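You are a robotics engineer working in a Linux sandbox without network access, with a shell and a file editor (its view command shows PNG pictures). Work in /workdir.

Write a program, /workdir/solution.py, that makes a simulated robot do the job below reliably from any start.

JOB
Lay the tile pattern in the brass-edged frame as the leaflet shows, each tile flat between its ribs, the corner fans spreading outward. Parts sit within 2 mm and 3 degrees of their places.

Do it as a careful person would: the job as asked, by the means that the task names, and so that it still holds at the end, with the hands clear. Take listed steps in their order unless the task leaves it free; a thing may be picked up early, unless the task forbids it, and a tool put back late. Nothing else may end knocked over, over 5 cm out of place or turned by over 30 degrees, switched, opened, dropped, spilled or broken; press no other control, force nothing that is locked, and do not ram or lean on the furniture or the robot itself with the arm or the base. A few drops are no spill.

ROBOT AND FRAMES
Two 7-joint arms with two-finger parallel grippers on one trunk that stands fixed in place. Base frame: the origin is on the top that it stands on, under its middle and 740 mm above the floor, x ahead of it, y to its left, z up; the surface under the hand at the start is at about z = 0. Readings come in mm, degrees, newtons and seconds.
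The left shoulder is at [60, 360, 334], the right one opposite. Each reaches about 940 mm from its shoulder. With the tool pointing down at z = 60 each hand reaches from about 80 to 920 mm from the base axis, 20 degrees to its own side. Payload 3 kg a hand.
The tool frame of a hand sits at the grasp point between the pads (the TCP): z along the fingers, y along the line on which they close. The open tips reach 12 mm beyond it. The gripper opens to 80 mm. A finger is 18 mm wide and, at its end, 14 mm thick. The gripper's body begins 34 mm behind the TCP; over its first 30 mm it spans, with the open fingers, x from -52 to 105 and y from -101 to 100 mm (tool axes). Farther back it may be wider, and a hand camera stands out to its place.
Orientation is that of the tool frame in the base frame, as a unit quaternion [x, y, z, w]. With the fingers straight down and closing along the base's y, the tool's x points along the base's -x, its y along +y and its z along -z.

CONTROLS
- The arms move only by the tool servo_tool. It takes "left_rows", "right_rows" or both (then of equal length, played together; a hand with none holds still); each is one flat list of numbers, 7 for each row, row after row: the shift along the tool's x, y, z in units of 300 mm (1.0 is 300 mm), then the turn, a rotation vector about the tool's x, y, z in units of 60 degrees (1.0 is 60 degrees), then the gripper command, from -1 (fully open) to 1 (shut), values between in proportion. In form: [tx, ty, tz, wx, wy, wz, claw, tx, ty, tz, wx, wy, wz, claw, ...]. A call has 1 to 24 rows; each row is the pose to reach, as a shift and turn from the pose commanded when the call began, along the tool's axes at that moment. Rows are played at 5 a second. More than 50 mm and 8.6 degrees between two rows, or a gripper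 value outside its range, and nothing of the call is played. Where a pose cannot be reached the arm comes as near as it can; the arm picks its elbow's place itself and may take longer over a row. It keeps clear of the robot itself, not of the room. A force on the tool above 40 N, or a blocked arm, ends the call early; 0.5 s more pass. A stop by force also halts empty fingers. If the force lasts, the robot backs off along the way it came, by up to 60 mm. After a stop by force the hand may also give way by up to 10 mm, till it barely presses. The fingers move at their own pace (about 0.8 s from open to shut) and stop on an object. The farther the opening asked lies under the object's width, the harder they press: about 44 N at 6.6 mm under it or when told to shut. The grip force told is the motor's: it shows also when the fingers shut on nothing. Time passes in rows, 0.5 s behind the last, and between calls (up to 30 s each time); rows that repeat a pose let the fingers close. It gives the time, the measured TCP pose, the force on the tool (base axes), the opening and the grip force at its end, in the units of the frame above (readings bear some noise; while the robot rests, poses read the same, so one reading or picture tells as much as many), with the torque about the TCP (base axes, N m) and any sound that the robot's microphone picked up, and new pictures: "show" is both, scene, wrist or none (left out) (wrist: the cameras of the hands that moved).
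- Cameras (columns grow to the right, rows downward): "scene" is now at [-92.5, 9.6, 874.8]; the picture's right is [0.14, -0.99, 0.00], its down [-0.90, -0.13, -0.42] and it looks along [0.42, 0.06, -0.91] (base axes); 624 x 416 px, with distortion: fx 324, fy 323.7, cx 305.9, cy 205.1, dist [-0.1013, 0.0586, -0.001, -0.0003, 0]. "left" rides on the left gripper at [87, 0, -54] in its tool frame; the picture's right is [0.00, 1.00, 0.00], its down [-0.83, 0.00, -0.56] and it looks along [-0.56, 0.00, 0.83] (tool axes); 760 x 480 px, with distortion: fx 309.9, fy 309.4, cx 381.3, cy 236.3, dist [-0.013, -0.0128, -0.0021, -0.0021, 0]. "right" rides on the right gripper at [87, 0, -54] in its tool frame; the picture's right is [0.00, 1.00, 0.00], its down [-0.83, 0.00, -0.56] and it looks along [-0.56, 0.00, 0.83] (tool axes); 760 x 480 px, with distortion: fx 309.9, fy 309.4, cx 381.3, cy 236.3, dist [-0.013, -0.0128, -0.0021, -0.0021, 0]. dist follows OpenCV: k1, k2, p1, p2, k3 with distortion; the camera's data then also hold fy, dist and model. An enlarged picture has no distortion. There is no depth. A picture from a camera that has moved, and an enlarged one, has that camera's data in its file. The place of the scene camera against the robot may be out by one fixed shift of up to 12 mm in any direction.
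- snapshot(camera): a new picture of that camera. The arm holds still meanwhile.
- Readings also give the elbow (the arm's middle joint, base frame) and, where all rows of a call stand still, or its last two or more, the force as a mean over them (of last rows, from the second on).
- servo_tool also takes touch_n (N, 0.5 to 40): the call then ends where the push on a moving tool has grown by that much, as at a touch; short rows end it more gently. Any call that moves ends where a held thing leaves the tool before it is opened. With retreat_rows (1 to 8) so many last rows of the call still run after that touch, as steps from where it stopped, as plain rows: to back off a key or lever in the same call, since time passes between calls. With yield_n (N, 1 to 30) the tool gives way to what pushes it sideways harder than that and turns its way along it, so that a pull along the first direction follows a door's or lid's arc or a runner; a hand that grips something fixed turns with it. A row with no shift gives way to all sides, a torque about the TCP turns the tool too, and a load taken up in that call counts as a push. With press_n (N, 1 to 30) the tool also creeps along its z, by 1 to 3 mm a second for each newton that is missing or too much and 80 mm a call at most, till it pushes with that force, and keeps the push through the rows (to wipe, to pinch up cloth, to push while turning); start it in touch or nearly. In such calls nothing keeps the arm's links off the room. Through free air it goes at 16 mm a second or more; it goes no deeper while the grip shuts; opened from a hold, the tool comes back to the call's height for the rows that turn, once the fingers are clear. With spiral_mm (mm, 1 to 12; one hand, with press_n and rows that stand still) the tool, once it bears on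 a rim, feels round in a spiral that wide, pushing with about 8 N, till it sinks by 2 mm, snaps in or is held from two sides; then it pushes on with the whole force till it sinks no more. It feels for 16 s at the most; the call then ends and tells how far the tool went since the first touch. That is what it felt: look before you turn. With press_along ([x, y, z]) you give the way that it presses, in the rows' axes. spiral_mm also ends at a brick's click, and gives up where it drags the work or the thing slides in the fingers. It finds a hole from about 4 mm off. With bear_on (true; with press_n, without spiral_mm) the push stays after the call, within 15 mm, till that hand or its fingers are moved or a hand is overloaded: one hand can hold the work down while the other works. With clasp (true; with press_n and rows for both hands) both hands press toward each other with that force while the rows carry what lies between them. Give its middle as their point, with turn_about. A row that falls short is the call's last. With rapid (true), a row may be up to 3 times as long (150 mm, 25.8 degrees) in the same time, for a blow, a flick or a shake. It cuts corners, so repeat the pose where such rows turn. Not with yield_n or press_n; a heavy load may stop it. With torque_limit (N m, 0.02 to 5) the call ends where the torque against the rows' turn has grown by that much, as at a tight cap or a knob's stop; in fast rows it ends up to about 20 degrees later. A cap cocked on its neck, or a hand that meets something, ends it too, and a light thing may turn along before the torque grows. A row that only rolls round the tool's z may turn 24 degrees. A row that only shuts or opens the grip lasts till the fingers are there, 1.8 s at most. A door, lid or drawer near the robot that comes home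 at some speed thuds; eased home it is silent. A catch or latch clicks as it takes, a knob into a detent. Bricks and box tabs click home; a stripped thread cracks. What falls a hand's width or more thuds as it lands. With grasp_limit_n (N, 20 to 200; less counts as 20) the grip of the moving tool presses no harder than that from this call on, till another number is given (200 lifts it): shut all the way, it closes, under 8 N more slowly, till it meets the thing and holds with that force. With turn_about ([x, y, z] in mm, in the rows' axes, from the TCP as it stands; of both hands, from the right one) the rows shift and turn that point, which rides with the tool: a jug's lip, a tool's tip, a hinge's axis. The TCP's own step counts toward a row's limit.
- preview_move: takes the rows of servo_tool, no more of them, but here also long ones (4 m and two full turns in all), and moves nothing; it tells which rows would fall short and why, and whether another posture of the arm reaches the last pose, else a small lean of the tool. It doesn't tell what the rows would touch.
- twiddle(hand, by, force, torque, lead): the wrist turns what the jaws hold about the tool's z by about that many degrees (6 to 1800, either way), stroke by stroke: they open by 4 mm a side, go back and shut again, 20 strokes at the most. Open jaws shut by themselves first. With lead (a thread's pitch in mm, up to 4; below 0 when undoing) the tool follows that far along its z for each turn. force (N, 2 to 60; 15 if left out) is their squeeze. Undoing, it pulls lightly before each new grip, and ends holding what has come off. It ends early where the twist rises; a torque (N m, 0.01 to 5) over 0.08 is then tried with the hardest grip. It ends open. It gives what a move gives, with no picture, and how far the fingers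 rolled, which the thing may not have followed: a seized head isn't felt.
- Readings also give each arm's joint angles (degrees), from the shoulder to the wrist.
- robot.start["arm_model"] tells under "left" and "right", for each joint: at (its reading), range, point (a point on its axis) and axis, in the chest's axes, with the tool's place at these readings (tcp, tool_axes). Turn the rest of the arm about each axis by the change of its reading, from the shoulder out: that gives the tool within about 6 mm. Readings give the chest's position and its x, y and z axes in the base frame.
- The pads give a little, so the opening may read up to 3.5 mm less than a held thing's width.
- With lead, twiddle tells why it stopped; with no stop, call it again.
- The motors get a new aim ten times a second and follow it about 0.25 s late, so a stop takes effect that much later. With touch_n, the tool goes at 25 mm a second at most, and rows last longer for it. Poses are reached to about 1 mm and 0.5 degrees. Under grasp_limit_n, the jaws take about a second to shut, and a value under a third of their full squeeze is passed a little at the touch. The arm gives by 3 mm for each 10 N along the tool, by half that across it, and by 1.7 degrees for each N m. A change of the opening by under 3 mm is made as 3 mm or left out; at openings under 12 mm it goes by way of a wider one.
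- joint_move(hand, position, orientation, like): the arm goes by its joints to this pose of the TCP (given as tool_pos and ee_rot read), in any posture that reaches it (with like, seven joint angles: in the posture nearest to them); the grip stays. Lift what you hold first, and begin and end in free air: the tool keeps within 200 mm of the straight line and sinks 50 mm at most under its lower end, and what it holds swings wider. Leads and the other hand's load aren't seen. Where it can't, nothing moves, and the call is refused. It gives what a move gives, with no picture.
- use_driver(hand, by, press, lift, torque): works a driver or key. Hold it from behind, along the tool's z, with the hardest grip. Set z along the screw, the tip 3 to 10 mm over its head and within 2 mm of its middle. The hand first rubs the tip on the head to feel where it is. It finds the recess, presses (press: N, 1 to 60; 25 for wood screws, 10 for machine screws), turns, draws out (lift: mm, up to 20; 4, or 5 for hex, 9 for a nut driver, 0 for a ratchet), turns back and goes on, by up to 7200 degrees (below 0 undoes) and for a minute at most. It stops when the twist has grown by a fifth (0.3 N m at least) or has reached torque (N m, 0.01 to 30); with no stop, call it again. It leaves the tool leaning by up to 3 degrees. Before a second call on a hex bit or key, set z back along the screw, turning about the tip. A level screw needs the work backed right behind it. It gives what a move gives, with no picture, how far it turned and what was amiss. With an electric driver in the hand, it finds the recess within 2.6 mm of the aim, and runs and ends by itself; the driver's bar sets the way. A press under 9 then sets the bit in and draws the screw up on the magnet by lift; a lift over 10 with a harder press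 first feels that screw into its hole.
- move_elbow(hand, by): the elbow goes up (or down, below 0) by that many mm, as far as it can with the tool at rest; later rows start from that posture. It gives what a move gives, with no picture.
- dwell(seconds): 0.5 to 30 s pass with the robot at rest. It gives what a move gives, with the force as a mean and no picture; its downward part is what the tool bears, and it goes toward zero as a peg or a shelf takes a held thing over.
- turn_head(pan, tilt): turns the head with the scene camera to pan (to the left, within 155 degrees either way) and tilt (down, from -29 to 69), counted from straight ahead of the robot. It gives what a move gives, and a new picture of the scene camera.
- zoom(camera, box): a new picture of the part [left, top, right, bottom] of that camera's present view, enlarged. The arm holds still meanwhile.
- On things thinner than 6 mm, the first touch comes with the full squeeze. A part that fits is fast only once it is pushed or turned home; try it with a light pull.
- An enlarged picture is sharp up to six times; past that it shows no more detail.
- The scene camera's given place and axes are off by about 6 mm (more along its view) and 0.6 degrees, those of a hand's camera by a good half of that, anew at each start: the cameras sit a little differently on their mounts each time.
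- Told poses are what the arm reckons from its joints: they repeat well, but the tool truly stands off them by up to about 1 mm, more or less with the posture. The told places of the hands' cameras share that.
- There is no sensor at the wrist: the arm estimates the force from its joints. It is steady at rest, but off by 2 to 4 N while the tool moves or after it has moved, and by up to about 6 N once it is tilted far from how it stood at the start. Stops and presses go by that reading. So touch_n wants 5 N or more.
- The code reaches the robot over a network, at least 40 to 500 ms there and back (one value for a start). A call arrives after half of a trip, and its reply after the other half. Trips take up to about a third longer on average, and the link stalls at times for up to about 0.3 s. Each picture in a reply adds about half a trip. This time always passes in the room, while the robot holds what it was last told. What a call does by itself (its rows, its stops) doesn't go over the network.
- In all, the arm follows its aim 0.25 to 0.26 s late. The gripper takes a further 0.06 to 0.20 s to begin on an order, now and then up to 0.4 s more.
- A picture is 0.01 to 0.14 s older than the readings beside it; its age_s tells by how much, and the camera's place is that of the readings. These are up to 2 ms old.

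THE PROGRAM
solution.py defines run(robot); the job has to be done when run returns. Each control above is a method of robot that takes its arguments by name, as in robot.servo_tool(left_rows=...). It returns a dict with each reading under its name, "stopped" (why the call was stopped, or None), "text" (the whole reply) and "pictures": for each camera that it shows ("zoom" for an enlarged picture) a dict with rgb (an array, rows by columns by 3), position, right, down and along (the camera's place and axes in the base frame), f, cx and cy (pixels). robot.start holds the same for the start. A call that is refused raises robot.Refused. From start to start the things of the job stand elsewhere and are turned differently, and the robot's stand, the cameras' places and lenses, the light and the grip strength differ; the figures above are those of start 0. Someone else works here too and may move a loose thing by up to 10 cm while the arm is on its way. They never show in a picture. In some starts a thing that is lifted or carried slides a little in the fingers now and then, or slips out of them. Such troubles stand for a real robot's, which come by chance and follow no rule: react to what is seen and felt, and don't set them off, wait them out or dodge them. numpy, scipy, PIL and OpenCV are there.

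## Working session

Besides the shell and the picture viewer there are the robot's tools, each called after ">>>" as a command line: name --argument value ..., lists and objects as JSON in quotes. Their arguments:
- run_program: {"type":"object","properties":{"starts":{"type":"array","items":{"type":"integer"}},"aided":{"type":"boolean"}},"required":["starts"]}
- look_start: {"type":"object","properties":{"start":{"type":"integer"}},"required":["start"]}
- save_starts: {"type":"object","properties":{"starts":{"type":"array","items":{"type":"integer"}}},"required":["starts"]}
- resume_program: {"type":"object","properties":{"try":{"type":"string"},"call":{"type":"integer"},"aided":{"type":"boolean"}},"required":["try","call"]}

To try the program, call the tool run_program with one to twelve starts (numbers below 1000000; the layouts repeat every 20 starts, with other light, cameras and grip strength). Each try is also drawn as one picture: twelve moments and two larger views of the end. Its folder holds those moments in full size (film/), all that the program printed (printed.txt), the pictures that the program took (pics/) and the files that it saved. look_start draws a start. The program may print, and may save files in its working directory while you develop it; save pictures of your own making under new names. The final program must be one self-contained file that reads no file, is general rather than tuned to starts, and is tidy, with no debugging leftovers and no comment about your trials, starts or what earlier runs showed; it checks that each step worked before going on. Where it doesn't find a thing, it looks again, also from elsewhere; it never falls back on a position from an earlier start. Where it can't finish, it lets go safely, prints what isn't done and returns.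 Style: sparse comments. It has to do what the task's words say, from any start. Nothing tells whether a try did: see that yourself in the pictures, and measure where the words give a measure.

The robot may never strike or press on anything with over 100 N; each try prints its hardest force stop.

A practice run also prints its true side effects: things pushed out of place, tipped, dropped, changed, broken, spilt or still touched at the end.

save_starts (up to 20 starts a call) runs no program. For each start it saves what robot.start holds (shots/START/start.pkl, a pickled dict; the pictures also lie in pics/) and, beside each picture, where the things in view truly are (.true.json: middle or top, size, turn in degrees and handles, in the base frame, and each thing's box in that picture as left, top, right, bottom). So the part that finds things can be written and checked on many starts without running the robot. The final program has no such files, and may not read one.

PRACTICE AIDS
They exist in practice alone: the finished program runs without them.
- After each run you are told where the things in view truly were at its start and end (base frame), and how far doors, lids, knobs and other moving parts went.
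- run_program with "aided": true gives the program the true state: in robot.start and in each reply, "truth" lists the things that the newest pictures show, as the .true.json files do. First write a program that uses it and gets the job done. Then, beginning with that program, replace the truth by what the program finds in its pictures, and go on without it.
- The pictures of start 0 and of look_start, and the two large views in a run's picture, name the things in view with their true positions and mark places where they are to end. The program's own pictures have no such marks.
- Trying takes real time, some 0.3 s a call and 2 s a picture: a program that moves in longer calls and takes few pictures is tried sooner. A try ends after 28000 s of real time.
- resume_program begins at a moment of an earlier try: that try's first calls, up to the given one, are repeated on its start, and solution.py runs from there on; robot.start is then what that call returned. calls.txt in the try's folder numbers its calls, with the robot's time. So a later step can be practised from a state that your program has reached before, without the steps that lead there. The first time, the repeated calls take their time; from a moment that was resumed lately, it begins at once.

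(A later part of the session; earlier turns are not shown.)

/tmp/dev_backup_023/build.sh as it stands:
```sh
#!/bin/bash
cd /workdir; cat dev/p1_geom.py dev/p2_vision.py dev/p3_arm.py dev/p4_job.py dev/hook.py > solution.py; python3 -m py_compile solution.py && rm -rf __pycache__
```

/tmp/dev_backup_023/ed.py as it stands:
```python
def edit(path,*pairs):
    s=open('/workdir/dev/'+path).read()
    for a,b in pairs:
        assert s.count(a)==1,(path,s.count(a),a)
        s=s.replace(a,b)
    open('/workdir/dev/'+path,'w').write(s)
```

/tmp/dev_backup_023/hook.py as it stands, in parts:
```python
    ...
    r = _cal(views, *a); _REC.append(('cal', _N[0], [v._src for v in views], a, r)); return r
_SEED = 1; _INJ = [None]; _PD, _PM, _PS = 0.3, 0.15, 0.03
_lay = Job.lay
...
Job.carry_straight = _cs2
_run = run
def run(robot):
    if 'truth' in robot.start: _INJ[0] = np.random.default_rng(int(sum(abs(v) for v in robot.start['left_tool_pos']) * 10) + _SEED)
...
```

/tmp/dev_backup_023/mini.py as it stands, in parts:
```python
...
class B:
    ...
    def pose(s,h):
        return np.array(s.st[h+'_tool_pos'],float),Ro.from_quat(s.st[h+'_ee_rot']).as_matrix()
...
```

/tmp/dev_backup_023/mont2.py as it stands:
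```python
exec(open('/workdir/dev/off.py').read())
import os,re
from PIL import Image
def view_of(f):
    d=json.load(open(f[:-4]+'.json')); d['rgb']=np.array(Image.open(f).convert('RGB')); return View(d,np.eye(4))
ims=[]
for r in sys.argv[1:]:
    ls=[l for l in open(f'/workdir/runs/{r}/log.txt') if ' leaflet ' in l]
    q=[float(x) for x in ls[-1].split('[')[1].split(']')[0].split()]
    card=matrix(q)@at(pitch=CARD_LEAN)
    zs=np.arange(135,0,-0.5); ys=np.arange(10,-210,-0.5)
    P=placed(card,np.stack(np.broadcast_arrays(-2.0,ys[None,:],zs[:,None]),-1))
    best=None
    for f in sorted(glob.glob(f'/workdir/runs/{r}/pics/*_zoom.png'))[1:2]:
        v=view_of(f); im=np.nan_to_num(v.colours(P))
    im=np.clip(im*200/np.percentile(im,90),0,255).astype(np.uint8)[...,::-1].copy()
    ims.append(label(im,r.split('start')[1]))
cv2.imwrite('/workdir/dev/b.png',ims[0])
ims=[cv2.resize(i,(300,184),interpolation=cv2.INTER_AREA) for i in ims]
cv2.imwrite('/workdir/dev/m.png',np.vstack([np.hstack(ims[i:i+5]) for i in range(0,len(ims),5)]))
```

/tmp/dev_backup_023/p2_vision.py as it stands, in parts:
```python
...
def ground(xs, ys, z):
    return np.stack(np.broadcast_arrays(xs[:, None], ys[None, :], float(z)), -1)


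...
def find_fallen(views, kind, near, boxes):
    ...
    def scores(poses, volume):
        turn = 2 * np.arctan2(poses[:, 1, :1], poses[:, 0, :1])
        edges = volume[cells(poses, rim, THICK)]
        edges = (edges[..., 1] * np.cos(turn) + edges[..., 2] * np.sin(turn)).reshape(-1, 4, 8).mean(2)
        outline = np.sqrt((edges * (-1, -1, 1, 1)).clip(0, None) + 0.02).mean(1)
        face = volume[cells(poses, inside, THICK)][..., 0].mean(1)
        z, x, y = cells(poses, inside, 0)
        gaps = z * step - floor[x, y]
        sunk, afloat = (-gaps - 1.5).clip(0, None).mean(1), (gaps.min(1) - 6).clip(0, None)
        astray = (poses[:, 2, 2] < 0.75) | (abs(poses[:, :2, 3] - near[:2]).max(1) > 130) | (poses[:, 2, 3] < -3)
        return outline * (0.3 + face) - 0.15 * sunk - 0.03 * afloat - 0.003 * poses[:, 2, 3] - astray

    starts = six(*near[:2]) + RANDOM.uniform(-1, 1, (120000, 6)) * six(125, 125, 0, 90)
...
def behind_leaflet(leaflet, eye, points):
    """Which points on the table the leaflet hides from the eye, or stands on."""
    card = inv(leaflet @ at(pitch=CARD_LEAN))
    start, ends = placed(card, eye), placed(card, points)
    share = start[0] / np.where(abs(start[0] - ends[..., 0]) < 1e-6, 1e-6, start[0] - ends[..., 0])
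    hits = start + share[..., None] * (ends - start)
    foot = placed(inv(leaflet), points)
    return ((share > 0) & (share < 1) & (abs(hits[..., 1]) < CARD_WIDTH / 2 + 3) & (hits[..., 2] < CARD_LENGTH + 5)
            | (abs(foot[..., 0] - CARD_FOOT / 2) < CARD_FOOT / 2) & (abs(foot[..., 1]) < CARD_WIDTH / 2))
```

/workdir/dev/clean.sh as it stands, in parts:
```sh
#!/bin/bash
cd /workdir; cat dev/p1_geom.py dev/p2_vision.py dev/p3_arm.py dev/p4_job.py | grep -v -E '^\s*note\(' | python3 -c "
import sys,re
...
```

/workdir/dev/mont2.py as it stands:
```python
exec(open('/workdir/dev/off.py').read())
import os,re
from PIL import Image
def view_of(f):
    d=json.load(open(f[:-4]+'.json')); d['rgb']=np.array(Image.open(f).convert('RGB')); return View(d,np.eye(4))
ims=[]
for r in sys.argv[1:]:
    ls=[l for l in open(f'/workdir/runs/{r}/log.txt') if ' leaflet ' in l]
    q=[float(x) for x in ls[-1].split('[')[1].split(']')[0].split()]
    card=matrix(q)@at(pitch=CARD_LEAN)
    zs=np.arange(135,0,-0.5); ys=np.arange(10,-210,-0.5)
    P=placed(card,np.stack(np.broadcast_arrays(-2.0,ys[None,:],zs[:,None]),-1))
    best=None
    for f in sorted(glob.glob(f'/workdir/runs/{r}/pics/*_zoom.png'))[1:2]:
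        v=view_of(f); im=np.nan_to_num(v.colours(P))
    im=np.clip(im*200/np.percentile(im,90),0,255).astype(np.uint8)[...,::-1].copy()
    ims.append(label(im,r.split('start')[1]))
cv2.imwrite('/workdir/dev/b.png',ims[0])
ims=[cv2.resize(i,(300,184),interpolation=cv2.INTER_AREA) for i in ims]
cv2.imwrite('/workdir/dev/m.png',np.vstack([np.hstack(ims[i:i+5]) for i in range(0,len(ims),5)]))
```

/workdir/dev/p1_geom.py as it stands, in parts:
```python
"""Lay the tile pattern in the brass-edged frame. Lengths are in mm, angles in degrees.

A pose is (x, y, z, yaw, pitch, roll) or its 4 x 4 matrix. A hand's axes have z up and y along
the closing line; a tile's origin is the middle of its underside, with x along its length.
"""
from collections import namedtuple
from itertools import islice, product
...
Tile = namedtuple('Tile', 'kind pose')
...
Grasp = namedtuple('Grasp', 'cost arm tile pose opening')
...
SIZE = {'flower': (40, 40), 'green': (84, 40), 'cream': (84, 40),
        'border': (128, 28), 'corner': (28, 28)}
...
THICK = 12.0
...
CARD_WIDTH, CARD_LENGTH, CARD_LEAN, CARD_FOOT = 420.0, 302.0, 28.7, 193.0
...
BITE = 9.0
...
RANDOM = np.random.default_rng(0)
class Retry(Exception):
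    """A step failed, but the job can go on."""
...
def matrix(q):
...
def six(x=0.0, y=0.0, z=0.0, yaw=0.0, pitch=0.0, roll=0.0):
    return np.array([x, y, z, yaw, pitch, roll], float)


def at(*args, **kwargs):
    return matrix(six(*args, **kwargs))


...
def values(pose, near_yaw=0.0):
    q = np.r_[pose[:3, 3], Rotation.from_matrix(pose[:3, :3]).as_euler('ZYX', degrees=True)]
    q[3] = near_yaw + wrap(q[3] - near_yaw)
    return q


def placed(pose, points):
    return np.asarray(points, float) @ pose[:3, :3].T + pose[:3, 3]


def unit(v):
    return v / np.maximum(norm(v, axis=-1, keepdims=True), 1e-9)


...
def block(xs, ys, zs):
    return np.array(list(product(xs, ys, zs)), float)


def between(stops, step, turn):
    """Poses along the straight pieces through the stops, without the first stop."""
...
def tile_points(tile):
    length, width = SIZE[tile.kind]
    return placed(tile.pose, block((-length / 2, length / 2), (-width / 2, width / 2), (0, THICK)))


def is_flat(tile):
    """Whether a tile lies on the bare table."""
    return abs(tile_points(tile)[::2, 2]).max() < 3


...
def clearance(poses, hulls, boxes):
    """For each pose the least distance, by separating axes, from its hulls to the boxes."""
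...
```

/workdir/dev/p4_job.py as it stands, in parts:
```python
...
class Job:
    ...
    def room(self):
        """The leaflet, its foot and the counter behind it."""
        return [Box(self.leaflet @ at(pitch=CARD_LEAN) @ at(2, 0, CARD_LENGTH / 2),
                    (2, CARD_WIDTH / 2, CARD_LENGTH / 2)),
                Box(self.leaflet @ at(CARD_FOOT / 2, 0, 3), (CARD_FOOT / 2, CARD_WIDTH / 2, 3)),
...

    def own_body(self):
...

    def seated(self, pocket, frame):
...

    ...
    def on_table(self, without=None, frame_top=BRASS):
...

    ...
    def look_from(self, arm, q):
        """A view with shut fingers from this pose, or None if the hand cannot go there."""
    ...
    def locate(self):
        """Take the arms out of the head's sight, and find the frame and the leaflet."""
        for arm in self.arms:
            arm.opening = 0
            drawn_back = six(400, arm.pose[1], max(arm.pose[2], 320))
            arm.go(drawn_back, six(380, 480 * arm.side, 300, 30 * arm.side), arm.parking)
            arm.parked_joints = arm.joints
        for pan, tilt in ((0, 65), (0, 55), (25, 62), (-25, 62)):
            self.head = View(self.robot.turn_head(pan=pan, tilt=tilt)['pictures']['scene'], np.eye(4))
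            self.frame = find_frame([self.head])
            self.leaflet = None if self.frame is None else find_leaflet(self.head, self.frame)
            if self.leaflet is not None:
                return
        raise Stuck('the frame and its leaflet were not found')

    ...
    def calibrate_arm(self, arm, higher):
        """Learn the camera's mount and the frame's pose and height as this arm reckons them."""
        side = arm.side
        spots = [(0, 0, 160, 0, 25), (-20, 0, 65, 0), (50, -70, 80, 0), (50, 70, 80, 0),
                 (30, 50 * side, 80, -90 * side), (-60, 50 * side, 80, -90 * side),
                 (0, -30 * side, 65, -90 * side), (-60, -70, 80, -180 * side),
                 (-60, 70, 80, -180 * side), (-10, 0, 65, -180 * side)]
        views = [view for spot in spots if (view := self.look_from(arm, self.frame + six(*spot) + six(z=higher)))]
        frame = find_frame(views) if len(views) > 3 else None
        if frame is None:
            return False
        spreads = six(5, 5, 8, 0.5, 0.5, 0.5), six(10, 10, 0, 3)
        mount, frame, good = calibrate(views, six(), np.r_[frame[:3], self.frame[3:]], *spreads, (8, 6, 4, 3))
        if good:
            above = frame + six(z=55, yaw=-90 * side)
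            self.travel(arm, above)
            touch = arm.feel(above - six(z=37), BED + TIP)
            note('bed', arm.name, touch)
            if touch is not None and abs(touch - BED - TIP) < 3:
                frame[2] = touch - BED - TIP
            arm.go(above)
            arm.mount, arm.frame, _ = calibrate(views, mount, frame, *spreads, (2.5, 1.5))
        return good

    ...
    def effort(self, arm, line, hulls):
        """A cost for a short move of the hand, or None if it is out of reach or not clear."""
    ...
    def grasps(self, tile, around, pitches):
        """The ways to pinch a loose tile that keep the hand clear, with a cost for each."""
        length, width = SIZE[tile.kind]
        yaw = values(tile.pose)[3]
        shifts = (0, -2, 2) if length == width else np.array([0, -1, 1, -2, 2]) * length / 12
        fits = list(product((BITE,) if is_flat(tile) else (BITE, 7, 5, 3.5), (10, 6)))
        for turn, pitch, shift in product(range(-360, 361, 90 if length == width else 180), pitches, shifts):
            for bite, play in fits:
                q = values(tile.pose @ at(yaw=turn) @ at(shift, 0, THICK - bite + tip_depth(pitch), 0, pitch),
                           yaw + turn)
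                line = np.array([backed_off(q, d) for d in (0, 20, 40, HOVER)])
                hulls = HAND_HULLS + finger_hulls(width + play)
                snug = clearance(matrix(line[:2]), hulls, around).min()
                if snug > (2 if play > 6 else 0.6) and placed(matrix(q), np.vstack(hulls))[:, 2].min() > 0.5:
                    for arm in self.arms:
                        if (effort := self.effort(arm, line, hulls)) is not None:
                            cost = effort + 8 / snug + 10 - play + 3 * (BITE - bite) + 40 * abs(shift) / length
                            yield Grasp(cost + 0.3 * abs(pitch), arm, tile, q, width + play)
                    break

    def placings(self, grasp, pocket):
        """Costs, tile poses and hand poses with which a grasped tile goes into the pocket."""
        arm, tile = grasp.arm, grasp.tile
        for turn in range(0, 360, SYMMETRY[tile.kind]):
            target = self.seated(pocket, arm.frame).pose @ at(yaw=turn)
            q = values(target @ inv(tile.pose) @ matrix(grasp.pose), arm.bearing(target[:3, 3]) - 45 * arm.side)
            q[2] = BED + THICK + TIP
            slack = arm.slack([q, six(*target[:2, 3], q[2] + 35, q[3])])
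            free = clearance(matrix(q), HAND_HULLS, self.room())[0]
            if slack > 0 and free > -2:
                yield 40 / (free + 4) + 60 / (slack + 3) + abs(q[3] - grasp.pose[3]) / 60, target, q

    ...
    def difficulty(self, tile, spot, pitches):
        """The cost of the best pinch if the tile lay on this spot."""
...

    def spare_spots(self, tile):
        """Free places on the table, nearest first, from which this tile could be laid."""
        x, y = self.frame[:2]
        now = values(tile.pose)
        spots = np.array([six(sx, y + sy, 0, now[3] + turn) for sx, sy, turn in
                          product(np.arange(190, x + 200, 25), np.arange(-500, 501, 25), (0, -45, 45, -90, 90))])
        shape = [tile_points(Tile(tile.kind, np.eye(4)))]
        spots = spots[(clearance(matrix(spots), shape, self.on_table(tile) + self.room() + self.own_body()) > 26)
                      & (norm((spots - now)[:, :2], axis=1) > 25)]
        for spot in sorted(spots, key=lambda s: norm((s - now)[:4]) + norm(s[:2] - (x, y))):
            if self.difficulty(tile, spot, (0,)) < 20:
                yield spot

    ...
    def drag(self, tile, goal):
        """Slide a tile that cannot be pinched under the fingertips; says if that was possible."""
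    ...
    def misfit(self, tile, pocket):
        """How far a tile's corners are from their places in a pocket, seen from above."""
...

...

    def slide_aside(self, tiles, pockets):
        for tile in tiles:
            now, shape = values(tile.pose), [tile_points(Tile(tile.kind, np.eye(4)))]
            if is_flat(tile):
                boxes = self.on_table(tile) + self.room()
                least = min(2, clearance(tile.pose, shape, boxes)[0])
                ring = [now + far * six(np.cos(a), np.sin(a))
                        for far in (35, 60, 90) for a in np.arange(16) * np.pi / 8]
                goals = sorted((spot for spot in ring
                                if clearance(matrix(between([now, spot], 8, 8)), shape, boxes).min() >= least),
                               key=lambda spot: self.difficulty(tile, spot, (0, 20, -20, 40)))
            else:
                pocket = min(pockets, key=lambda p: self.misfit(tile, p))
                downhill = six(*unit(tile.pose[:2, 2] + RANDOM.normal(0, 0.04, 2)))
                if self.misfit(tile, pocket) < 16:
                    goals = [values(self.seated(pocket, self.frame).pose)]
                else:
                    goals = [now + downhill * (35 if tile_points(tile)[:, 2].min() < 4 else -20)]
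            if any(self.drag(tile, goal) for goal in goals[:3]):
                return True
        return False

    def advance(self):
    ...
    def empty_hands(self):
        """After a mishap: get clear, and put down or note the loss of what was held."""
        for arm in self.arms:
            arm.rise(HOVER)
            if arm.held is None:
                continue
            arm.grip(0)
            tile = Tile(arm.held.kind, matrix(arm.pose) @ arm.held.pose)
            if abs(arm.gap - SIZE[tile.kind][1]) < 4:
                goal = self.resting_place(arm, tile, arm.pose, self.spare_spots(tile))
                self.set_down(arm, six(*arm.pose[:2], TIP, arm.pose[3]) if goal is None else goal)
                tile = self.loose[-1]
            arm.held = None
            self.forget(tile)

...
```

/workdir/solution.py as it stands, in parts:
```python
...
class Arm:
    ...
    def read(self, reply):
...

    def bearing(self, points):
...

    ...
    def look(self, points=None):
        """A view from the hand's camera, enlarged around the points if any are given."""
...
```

```bash
cd /workdir/dev; python3 - <<'E'
from ed import edit
edit('p2_vision.py',
('''    length, width = SIZE[tile.kind]
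    points = ground(np.arange(2.5 - length / 2, length / 2 - 2), np.arange(2.5 - width / 2, width / 2 - 2), THICK)
''','''    points = ground(*(np.arange(2.5 - size / 2, size / 2 - 2) for size in SIZE[tile.kind]), THICK)
'''),
('''        astray = (poses[:, 2, 2] < 0.75) | (abs(poses[:, :2, 3] - near[:2]).max(1) > 130) | (poses[:, 2, 3] < -3)
        return outline * (0.3 + face) - 0.15 * sunk - 0.03 * afloat - 0.003 * poses[:, 2, 3] - astray
''','''        height, away = poses[:, 2, 3], abs(poses[:, :2, 3] - near[:2]).max(1)
        astray = (poses[:, 2, 2] < 0.75) | (away > 130) | (height < -3)
        return outline * (0.3 + face) - 0.15 * sunk - 0.03 * afloat - 0.003 * height - astray
'''),
('''    foot = placed(inv(leaflet), points)
    return ((share > 0) & (share < 1) & (abs(hits[..., 1]) < CARD_WIDTH / 2 + 3) & (hits[..., 2] < CARD_LENGTH + 5)
            | (abs(foot[..., 0] - CARD_FOOT / 2) < CARD_FOOT / 2) & (abs(foot[..., 1]) < CARD_WIDTH / 2))
''','''    on_card = (abs(hits[..., 1]) < CARD_WIDTH / 2 + 3) & (hits[..., 2] < CARD_LENGTH + 5)
    foot = abs(placed(inv(leaflet @ at(CARD_FOOT / 2)), points)[..., :2])
    return (share > 0) & (share < 1) & on_card | (foot < (CARD_FOOT / 2, CARD_WIDTH / 2)).all(-1)
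'''))
edit('p4_job.py',
('''        views = [view for spot in spots if (view := self.look_from(arm, self.frame + six(*spot) + six(z=higher)))]
''','''        origin = self.frame + six(z=higher)
        views = [view for spot in spots if (view := self.look_from(arm, origin + six(*spot)))]
'''),
('''                            cost = effort + 8 / snug + 10 - play + 3 * (BITE - bite) + 40 * abs(shift) / length
                            yield Grasp(cost + 0.3 * abs(pitch), arm, tile, q, width + play)
''','''                            yield Grasp(effort + risk + 0.3 * abs(pitch), arm, tile, q, width + play)
'''),
('''                    for arm in self.arms:
                        if (effort := self.effort(arm, line, hulls)) is not None:
''','''                    risk = 8 / snug + 10 - play + 3 * (BITE - bite) + 40 * abs(shift) / length
                    for arm in self.arms:
                        if (effort := self.effort(arm, line, hulls)) is not None:
'''),
('''            q = values(target @ inv(tile.pose) @ matrix(grasp.pose), arm.bearing(target[:3, 3]) - 45 * arm.side)
''','''            easy_yaw = arm.bearing(target[:3, 3]) - 45 * arm.side
            q = values(target @ inv(tile.pose) @ matrix(grasp.pose), easy_yaw)
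'''),
('''        spots = np.array([six(sx, y + sy, 0, now[3] + turn) for sx, sy, turn in
                          product(np.arange(190, x + 200, 25), np.arange(-500, 501, 25), (0, -45, 45, -90, 90))])
        shape = [tile_points(Tile(tile.kind, np.eye(4)))]
        spots = spots[(clearance(matrix(spots), shape, self.on_table(tile) + self.room() + self.own_body()) > 26)
                      & (norm((spots - now)[:, :2], axis=1) > 25)]
''','''        grid = product(np.arange(190, x + 200, 25), y + np.arange(-500, 501, 25), (0, -45, 45, -90, 90))
        spots = np.array([six(sx, sy, 0, now[3] + turn) for sx, sy, turn in grid])
        shape = [tile_points(Tile(tile.kind, np.eye(4)))]
        free = clearance(matrix(spots), shape, self.on_table(tile) + self.room() + self.own_body())
        spots = spots[(free > 26) & (norm((spots - now)[:, :2], axis=1) > 25)]
'''),
('''        length, width = SIZE[tile.kind]
        views = [arm.look(placed(tile.pose, block((-length / 2 - 25, length / 2 + 25), (-45, 45), (0, THICK))))]
''','''        half = SIZE[tile.kind][0] / 2 + 25
        views = [arm.look(placed(tile.pose, block((-half, half), (-45, 45), (0, THICK))))]
'''),
('''    def slide_aside(self, tiles, pockets):
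        for tile in tiles:
            now, shape = values(tile.pose), [tile_points(Tile(tile.kind, np.eye(4)))]
            if is_flat(tile):
                boxes = self.on_table(tile) + self.room()
                least = min(2, clearance(tile.pose, shape, boxes)[0])
                ring = [now + far * six(np.cos(a), np.sin(a))
                        for far in (35, 60, 90) for a in np.arange(16) * np.pi / 8]
                goals = sorted((spot for spot in ring
                                if clearance(matrix(between([now, spot], 8, 8)), shape, boxes).min() >= least),
                               key=lambda spot: self.difficulty(tile, spot, (0, 20, -20, 40)))
            else:
                pocket = min(pockets, key=lambda p: self.misfit(tile, p))
                downhill = six(*unit(tile.pose[:2, 2] + RANDOM.normal(0, 0.04, 2)))
                if self.misfit(tile, pocket) < 16:
                    goals = [values(self.seated(pocket, self.frame).pose)]
                else:
                    goals = [now + downhill * (35 if tile_points(tile)[:, 2].min() < 4 else -20)]
            if any(self.drag(tile, goal) for goal in goals[:3]):
                return True
        return False
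''','''    def slide_goals(self, tile, pockets):
        """Where to slide a tile: into the open, into a near pocket, or off what it leans on."""
        now, shape = values(tile.pose), [tile_points(Tile(tile.kind, np.eye(4)))]
        if is_flat(tile):
            boxes = self.on_table(tile) + self.room()
            least = min(2, clearance(tile.pose, shape, boxes)[0])
            ring = [now + far * six(np.cos(a), np.sin(a))
                    for far in (35, 60, 90) for a in np.arange(16) * np.pi / 8]
            ring = [spot for spot in ring
                    if clearance(matrix(between([now, spot], 8, 8)), shape, boxes).min() >= least]
            return sorted(ring, key=lambda spot: self.difficulty(tile, spot, (0, 20, -20, 40)))[:3]
        pocket = min(pockets, key=lambda p: self.misfit(tile, p))
        if self.misfit(tile, pocket) < 16:
            return [values(self.seated(pocket, self.frame).pose)]
        downhill = six(*unit(tile.pose[:2, 2] + RANDOM.normal(0, 0.04, 2)))
        return [now + downhill * (35 if tile_points(tile)[:, 2].min() < 4 else -20)]

    def slide_aside(self, tiles, pockets):
        return any(self.drag(tile, goal) for tile in tiles for goal in self.slide_goals(tile, pockets))
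'''),
("put down or note the loss of what was held.","put down or write off what was held."),
)
edit('p1_geom.py',
('''"""Lay the tile pattern in the brass-edged frame. Lengths are in mm, angles in degrees.

A pose is''','''"""Lay the tile pattern in the brass-edged frame.

The cameras are calibrated on the frame's brass edge. Each tile is then pinched by its sides,
measured in the hand, lowered into its pocket and pressed to feel that it lies flat.

Lengths are in mm, angles in degrees. A pose is'''),
('''(x, y, z, yaw, pitch, roll) or its 4 x 4 matrix. A hand's axes have z up and y along
the closing line; a tile's origin is the middle of its underside, with x along its length.
''','''(x, y, z, yaw, pitch, roll) or its 4 x 4 matrix.
A hand's axes have z up and y along the closing line; a tile's origin is the middle of its
underside, with x along its length.
'''))
E
./clean.sh; awk 'length>110' ../solution.py; sed -n 1,50p ../solution.py; cat > lint.py <<'E'
import ast,re,sys
src=open('/workdir/solution.py').read(); t=ast.parse(src)
names=[n.id for n in ast.walk(t) if isinstance(n,ast.Name) and isinstance(n.ctx,ast.Load)]+[n.attr for n in ast.walk(t) if isinstance(n,ast.Attribute) and isinstance(n.ctx,ast.Load)]
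for n in ast.walk(t):
    if isinstance(n,(ast.FunctionDef,ast.ClassDef)) and n.name not in names and not n.name.startswith('__'): print('unused def',n.name)
    if isinstance(n,(ast.Import,ast.ImportFrom)):
        for a in n.names:
            if (a.asname or a.name) not in names: print('unused import',a.name)
    if isinstance(n,ast.Attribute) and isinstance(n.ctx,ast.Store) and n.attr not in names: print('unused attr',n.attr)
    if isinstance(n,ast.FunctionDef):
        loads={m.id for m in ast.walk(n) if isinstance(m,ast.Name) and isinstance(m.ctx,ast.Load)}
        for m in ast.walk(n):
            if isinstance(m,ast.Name) and isinstance(m.ctx,ast.Store) and m.id not in loads and m.id!='_': print('unused var',n.name,m.id)
        for a in n.args.args:
            if a.arg not in loads and a.arg!='self': print('unused arg',n.name,a.arg)
for n in t.body:
    if isinstance(n,ast.Assign):
        for m in ast.walk(n):
            if isinstance(m,ast.Name) and isinstance(m.ctx,ast.Store) and m.id not in names: print('unused const',m.id)
E
python3 lint.py
```

```text
1368 solution.py
"""Lay the tile pattern in the brass-edged frame.

The cameras are calibrated on the frame's brass edge. Each tile is then pinched by its sides,
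measured in the hand, lowered into its pocket and pressed to feel that it lies flat.

Lengths are in mm, angles in degrees. A pose is (x, y, z, yaw, pitch, roll) or its 4 x 4 matrix.
A hand's axes have z up and y along the closing line; a tile's origin is the middle of its
underside, with x along its length.
"""
from collections import namedtuple
from itertools import islice, product

import cv2
import numpy as np
from numpy.linalg import inv, norm
from scipy.ndimage import gaussian_filter, gaussian_filter1d
from scipy.optimize import least_squares
from scipy.spatial.transform import Rotation

Pocket = namedtuple('Pocket', 'kind x y yaw')
Tile = namedtuple('Tile', 'kind pose')
Box = namedtuple('Box', 'pose half')
Grasp = namedtuple('Grasp', 'cost arm tile pose opening')

# In the leaflet's order. A corner tile's fan spreads toward its own +x, +y.
POCKETS = [
    Pocket('flower', 0, 0, 0),
    Pocket('green', 44, -22, 90), Pocket('green', -44, 22, 90),
    Pocket('cream', 22, 44, 0), Pocket('cream', -22, -44, 0),
    Pocket('border', 82, 0, 90), Pocket('border', -82, 0, 90),
    Pocket('border', 0, 82, 0), Pocket('border', 0, -82, 0),
    Pocket('corner', 82, 82, 0), Pocket('corner', -82, 82, 90),
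    Pocket('corner', -82, -82, 180), Pocket('corner', 82, -82, 270),
]
SIZE = {'flower': (40, 40), 'green': (84, 40), 'cream': (84, 40),
        'border': (128, 28), 'corner': (28, 28)}
SYMMETRY = {'flower': 90, 'green': 180, 'cream': 180, 'border': 180, 'corner': 360}
THICK = 12.0
ROUNDING = 0.8
FAN_CENTRE, FAN_RADII = -13.0, (9.0, 14.8, 22.7)
BED, BRASS = 12.0, 18.0
FRAME_HALF = 118.0
BRASS_EDGES = np.array([(97.3, 12.0), (98.3, 18.0), (100.4, 18.0), (100.4, 10.5)])
CARD_WIDTH, CARD_LENGTH, CARD_LEAN, CARD_FOOT = 420.0, 302.0, 28.7, 193.0
CARD_EDGE = np.array([0.7, 0, 5.2])
TIP = 12.3
BITE = 9.0
HOVER = 62.0
PATIENCE = 16
RUBBING = [(1, 0), (1, 1), (-1, 1), (-1, -1), (1, -1), (1, 0), (0, 0)]
unused arg leaflet_edges eye
unused def run
unused arg carry_aside pockets
```

```bash
cd /workdir/dev; python3 - <<'E'
s=open('mont2.py').read()
s=s.replace("zs=np.arange(135,0,-0.5); ys=np.arange(10,-210,-0.5)","zs=np.arange(330,0,-0.35); ys=np.arange(215,-215,-0.35)").replace("cv2.imwrite('/workdir/dev/m.png'","#")
s=s.replace("[1:2]:","[2:3]:")
open('mont3.py','w').write(s)
E
python3 mont3.py 023_start61; ls /workdir/pics /workdir/dev/*.png | head -20
```

```text
/workdir/dev/a.png
/workdir/dev/b.png
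/workdir/dev/m.png
/workdir/dev/m0.png
/workdir/dev/m12.png
/workdir/dev/m18.png
/workdir/dev/m6.png

/workdir/pics:
```

View /workdir/dev/b.png

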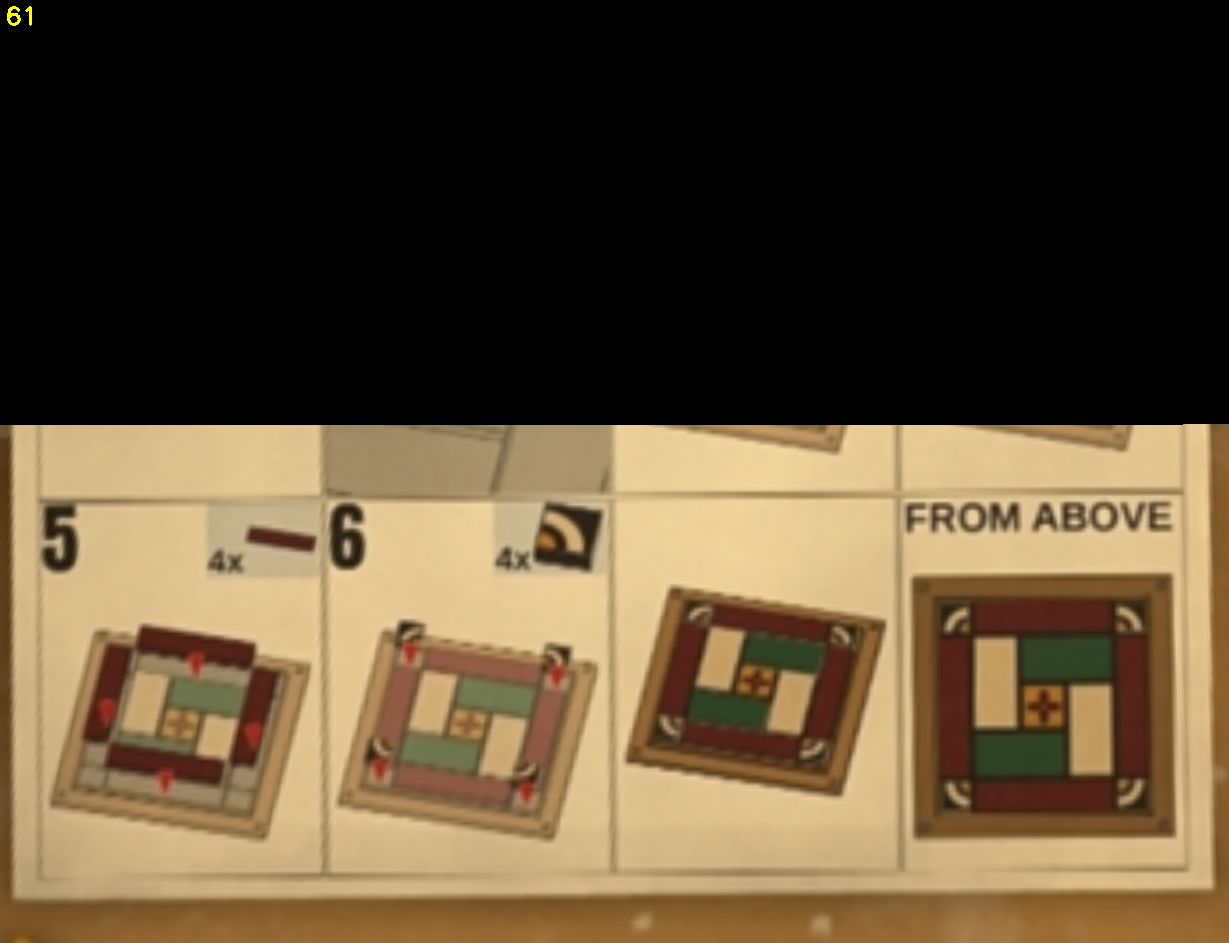

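```bash
cd /workdir/dev; sed -i 's/\[2:3\]:/[3:4]:/; s/np.arange(330,0,-0.35)/np.arange(310,130,-0.45)/; s/np.arange(215,-215,-0.35)/np.arange(215,-215,-0.45)/' mont3.py; python3 mont3.py 020_start27; cp b.png a.png; sed -i "s/\*_zoom.png'))\[3:4\]/*_scene.png'))[1:2]/" mont3.py; python3 mont3.py 020_start37; python3 -c "
import cv2,numpy as np
cv2.imwrite('a.png',np.vstack([cv2.imread('a.png'),cv2.imread('b.png')]))"
```

```text
/workdir/dev/mont3.py:16: RuntimeWarning: divide by zero encountered in divide
  im=np.clip(im*200/np.percentile(im,90),0,255).astype(np.uint8)[...,::-1].copy()
/workdir/dev/mont3.py:16: RuntimeWarning: invalid value encountered in divide
  im=np.clip(im*200/np.percentile(im,90),0,255).astype(np.uint8)[...,::-1].copy()
/workdir/dev/mont3.py:16: RuntimeWarning: invalid value encountered in cast
  im=np.clip(im*200/np.percentile(im,90),0,255).astype(np.uint8)[...,::-1].copy()
```

View /workdir/dev/a.png

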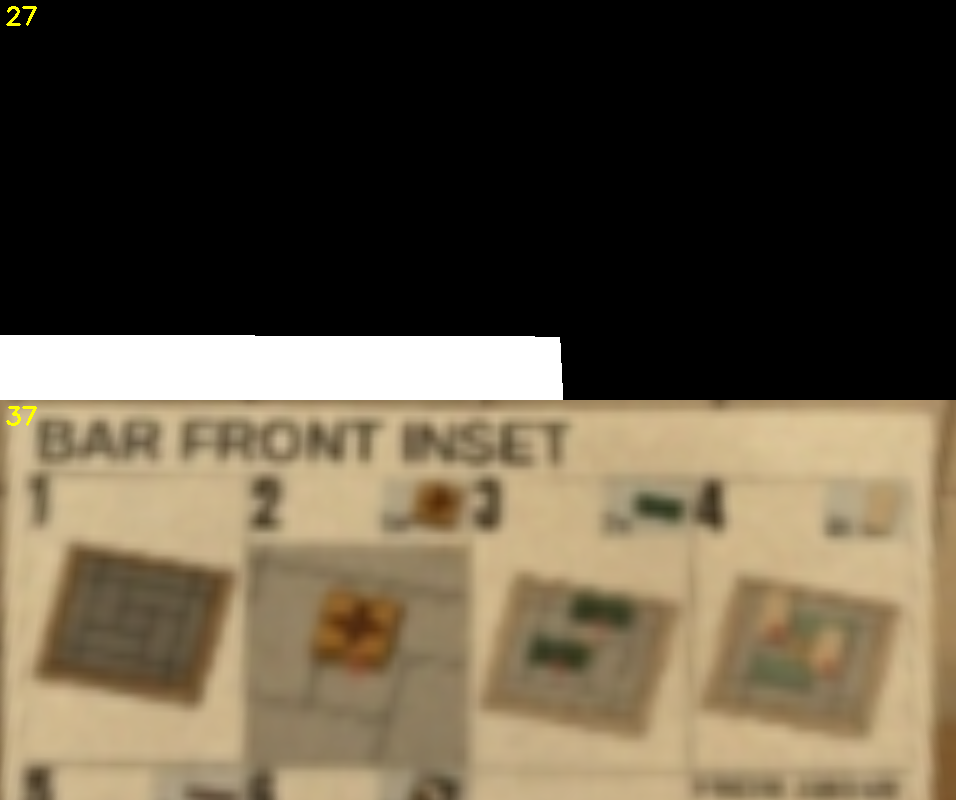

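```bash
cd /workdir/dev; python3 - <<'E'
from ed import edit
edit('p1_geom.py',
('''THICK = 12.0
ROUNDING = 0.8
FAN_CENTRE, FAN_RADII = -13.0, (9.0, 14.8, 22.7)
BED, BRASS = 12.0, 18.0
FRAME_HALF = 118.0
BRASS_EDGES = np.array([(97.3, 12.0), (98.3, 18.0), (100.4, 18.0), (100.4, 10.5)])
CARD_WIDTH, CARD_LENGTH, CARD_LEAN, CARD_FOOT = 420.0, 302.0, 28.7, 193.0
CARD_EDGE = np.array([0.7, 0, 5.2])
TIP = 12.3
BITE = 9.0
HOVER = 62.0
PATIENCE = 16
''','''THICK, ROUNDING = 12.0, 0.8
FAN_CENTRE, FAN_RADII = -13.0, (9.0, 14.8, 22.7)

# The frame: heights of its bed and brass, and the brass in section as (distance out, height).
BED, BRASS, FRAME_HALF = 12.0, 18.0, 118.0
BRASS_EDGES = np.array([(97.3, 12.0), (98.3, 18.0), (100.4, 18.0), (100.4, 10.5)])
CARD_WIDTH, CARD_LENGTH, CARD_LEAN, CARD_FOOT = 420.0, 302.0, 28.7, 193.0
CARD_EDGE = np.array([0.7, 0, 5.2])

TIP = 12.3  # fingertip beyond the grasp point
BITE = 9.0  # how far down a tile's side the fingers reach
HOVER = 62.0
PATIENCE = 16  # steps in a row that may pass without a tile being laid
'''))
s=open('hook.py').read()
s=s.replace("_SEED = 1; _INJ = [None]; _PD, _PM, _PS = 0.3, 0.15, 0.03","_SEED = 2; _INJ = [None]; _PD, _PM, _PS = 0.2, 0.15, 0.12")
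s=s.replace("_run = run\n",'''_ca = Job.calibrate_arm; _once = []
def _ca2(s, arm, higher):
    if _INJ[0] is not None and arm.name == 'right' and not _once:
        _once.append(1); s.look_from(arm, s.frame + six(z=70)); raise Retry('injected calibration stop')
    return _ca(s, arm, higher)
Job.calibrate_arm = _ca2
_lay3 = Job.lay
def _lay4(s, arm, pocket, target, yaw):
    if _INJ[0] is not None and len(s.laid) == 12 and abs(s.frame[1] - 50) < 10: raise ValueError('injected error')
    return _lay3(s, arm, pocket, target, yaw)
Job.lay = _lay4
_run = run
''')
open('hook.py','w').write(s)
E
./build.sh
```

```text
(no output)
```

>>> run_program --starts '[4,7,14,17]' --aided true

```text
start 4: the program ran to its end; ended at 1040 s after 623 calls; force stops 0; side effects: none; picture: runs/024_start4/film.png
truly, at the start (base frame, mm): flower tile middle [458.0, 236.0, 6.0], turned 33.0 degrees; oblong tile middle [262.0, 260.0, 6.0], turned -93.0 degrees; border tile middle [430.0, 359.0, 6.0], turned -7.0 degrees; corner tile middle [511.0, -152.0, 6.0], turned -83.0 degrees; oblong tile middle [259.0, -176.0, 6.0], turned 100.0 degrees; border tile middle [394.0, 462.0, 6.0], turned 6.0 degrees; corner tile middle [571.0, -195.0, 6.0], turned 7.0 degrees; oblong tile middle [408.0, -174.0, 6.0], turned -88.0 degrees; border tile middle [438.0, -297.0, 6.0], turned -3.0 degrees; corner tile middle [435.0, 304.0, 6.0], turned -78.0 degrees; oblong tile middle [348.0, 235.0, 6.0], turned -105.0 degrees; border tile middle [324.0, -377.0, 6.0], turned 19.0 degrees; corner tile middle [541.0, -308.0, 6.0], turned 123.0 degrees; leaflet middle [654.0, 50.0, 133.0], turned -90.0 degrees
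truly, at the end (base frame, mm): flower tile middle [406.0, 49.0, 18.0], turned 0.0 degrees; oblong tile middle [449.0, 28.0, 18.0], turned -90.0 degrees; border tile middle [406.0, -32.0, 18.0], turned 0.0 degrees; corner tile middle [487.0, -32.0, 18.0], turned -90.0 degrees; oblong tile middle [427.0, 94.0, 18.0], turned -180.0 degrees; border tile middle [406.0, 132.0, 18.0], turned 0.0 degrees; corner tile middle [414.0, -125.0, 6.0], turned 7.0 degrees; oblong tile middle [361.0, 73.0, 18.0], turned -90.0 degrees; border tile middle [323.0, 50.0, 18.0], turned 90.0 degrees; corner tile middle [322.0, -32.0, 18.0], turned -180.0 degrees; oblong tile middle [383.0, 7.0, 18.0], turned 180.0 degrees; border tile middle [487.0, 50.0, 18.0], turned 90.0 degrees; corner tile middle [323.0, 132.0, 18.0], turned 91.0 degrees
Trying again: injected calibration stop
Trying again: injected drop
Not finished, since injected error. Still to lay: corner.

start 7: the program ran to its end; ended at 3094 s after 1940 calls; force stops 1, the hardest at 40 N; side effects: none; picture: runs/024_start7/film.png
truly, at the start (base frame, mm): flower tile middle [470.0, 115.0, 6.0], turned 77.0 degrees; oblong tile middle [246.0, 71.0, 6.0], turned -99.0 degrees; border tile middle [411.0, 299.0, 6.0], turned 1.0 degrees; corner tile middle [493.0, -222.0, 6.0], turned -15.0 degrees; oblong tile middle [217.0, -244.0, 6.0], turned -101.0 degrees; border tile middle [479.0, 358.0, 6.0], turned -11.0 degrees; corner tile middle [596.0, -310.0, 6.0], turned -94.0 degrees; oblong tile middle [426.0, -280.0, 6.0], turned -77.0 degrees; border tile middle [286.0, -361.0, 6.0], turned -16.0 degrees; corner tile middle [572.0, 216.0, 6.0], turned -89.0 degrees; oblong tile middle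 [410.0, 203.0, 6.0], turned -102.0 degrees; border tile middle [352.0, -456.0, 6.0], turned -27.0 degrees; corner tile middle [660.0, -318.0, 6.0], turned 68.0 degrees; leaflet middle [654.0, -50.0, 133.0], turned -90.0 degrees
truly, at the end (base frame, mm): flower tile middle [406.0, -49.0, 18.0], turned 90.0 degrees; oblong tile middle [449.0, -73.0, 18.0], turned -90.0 degrees; border tile middle [405.0, 31.0, 18.0], turned 0.0 degrees; corner tile middle [486.0, 27.0, 24.0], turned -1.0 degrees; oblong tile middle [427.0, -7.0, 18.0], turned -180.0 degrees; border tile middle [405.0, -131.0, 18.0], turned 0.0 degrees; corner tile middle [487.0, -132.0, 18.0], turned -90.0 degrees; oblong tile middle [361.0, -28.0, 18.0], turned -89.0 degrees; border tile middle [488.0, -50.0, 18.0], turned 90.0 degrees; corner tile middle [323.0, -133.0, 18.0], turned -179.0 degrees; oblong tile middle [383.0, -94.0, 18.0], turned -180.0 degrees; border tile middle [323.0, -49.0, 18.0], turned -89.0 degrees; corner tile middle [322.0, 32.0, 18.0], turned 90.0 degrees
Trying again: injected calibration stop
Trying again: injected drop
Trying again: injected drop
Trying again: injected drop
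Trying again: injected drop
Trying again: the corner tile is not where it was
Trying again: the left arm stopped: the arm fell short
Not finished, since no corner tile is in sight with its glazed face up. Still to lay: corner.

start 14: the program ran to its end; ended at 1354 s after 896 calls; force stops 0; side effects: none; picture: runs/024_start14/film.png
truly, at the start (base frame, mm): flower tile middle [413.0, 130.0, 6.0], turned -69.0 degrees; oblong tile middle [211.0, 183.0, 6.0], turned -103.0 degrees; border tile middle [332.0, 257.0, 6.0], turned 0.0 degrees; corner tile middle [433.0, -213.0, 6.0], turned -60.0 degrees; oblong tile middle [221.0, -281.0, 6.0], turned -143.0 degrees; border tile middle [438.0, 381.0, 6.0], turned 2.0 degrees; corner tile middle [463.0, -331.0, 6.0], turned 44.0 degrees; oblong tile middle [352.0, -266.0, 6.0], turned -110.0 degrees; border tile middle [293.0, -379.0, 6.0], turned 17.0 degrees; corner tile middle [537.0, 228.0, 6.0], turned -120.0 degrees; oblong tile middle [286.0, 180.0, 6.0], turned -83.0 degrees; border tile middle [362.0, -464.0, 6.0], turned -18.0 degrees; corner tile middle [415.0, -391.0, 6.0], turned 32.0 degrees; leaflet middle [601.0, -78.0, 133.0], turned -90.0 degrees
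truly, at the end (base frame, mm): flower tile middle [355.0, -51.0, 18.0], turned -91.0 degrees; oblong tile middle [399.0, -72.0, 18.0], turned -89.0 degrees; border tile middle [355.0, -132.0, 18.0], turned 0.0 degrees; corner tile middle [434.0, -215.0, 6.0], turned -60.0 degrees; oblong tile middle [377.0, -7.0, 18.0], turned -180.0 degrees; border tile middle [355.0, 32.0, 18.0], turned 0.0 degrees; corner tile middle [463.0, -331.0, 6.0], turned 44.0 degrees; oblong tile middle [311.0, -27.0, 18.0], turned -90.0 degrees; border tile middle [273.0, -50.0, 18.0], turned 91.0 degrees; corner tile middle [537.0, 228.0, 6.0], turned -120.0 degrees; oblong tile middle [333.0, -93.0, 18.0], turned 0.0 degrees; border tile middle [363.0, -186.0, 6.0], turned 0.0 degrees; corner tile middle [415.0, -391.0, 6.0], turned 32.0 degrees
Trying again: injected calibration stop
Trying again: injected drop
Trying again: injected drop
Not finished, since no border tile is in sight with its glazed face up. Still to lay: border, corner, corner, corner, corner.

start 17: the program ran to its end; ended at 1408 s after 944 calls; force stops 1, the hardest at 40 N; side effects: none; picture: runs/024_start17/film.png
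truly, at the start (base frame, mm): flower tile middle [398.0, 238.0, 6.0], turned 89.0 degrees; oblong tile middle [129.0, 217.0, 6.0], turned -85.0 degrees; border tile middle [250.0, 315.0, 6.0], turned -11.0 degrees; corner tile middle [337.0, -188.0, 6.0], turned 85.0 degrees; oblong tile middle [119.0, -154.0, 6.0], turned -120.0 degrees; border tile middle [247.0, 404.0, 6.0], turned 26.0 degrees; corner tile middle [458.0, -272.0, 6.0], turned -75.0 degrees; oblong tile middle [247.0, -213.0, 6.0], turned -57.0 degrees; border tile middle [255.0, -312.0, 6.0], turned 3.0 degrees; corner tile middle [339.0, 179.0, 6.0], turned 149.0 degrees; oblong tile middle [242.0, 200.0, 6.0], turned -89.0 degrees; border tile middle [401.0, -406.0, 6.0], turned -10.0 degrees; corner tile middle [566.0, -244.0, 6.0], turned 94.0 degrees; leaflet middle [554.0, 0.0, 133.0], turned -90.0 degrees
truly, at the end (base frame, mm): flower tile middle [305.0, 0.0, 18.0], turned 89.0 degrees; oblong tile middle [261.0, 22.0, 18.0], turned -90.0 degrees; border tile middle [305.0, 82.0, 18.0], turned 0.0 degrees; corner tile middle [337.0, -188.0, 6.0], turned 85.0 degrees; oblong tile middle [327.0, 43.0, 18.0], turned 180.0 degrees; border tile middle [266.0, 226.0, 6.0], turned 27.0 degrees; corner tile middle [458.0, -272.0, 6.0], turned -75.0 degrees; oblong tile middle [349.0, -22.0, 18.0], turned -90.0 degrees; border tile middle [223.0, 0.0, 18.0], turned 90.0 degrees; corner tile middle [339.0, 179.0, 6.0], turned 149.0 degrees; oblong tile middle [283.0, -43.0, 18.0], turned 0.0 degrees; border tile middle [305.0, -83.0, 18.0], turned 0.0 degrees; corner tile middle [566.0, -244.0, 6.0], turned 94.0 degrees
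Trying again: injected calibration stop
Trying again: the flower tile is not where it was
Trying again: the flower tile does not lie flat
Trying again: the right arm stopped: stopped in row 8 (right hand): the held thing left the tool; the commanded pose is now the measured one
Trying again: the green tile is not where it was
Trying again: the cream tile is not where it was
Trying again: the cream tile is not where it was
Trying again: injected drop
Trying again: the border tile is not where it was
Trying again: the right arm stopped: stopped in row 3 (right hand): the held thing left the tool; the commanded pose is now the measured one
Trying again: the border tile is not where it was
Trying again: the right arm stopped: stopped in row 3 (right hand): the held thing left the tool; the commanded pose is now the measured one
Not finished, since the work makes no headway. Still to lay: border, corner, corner, corner, corner.
```

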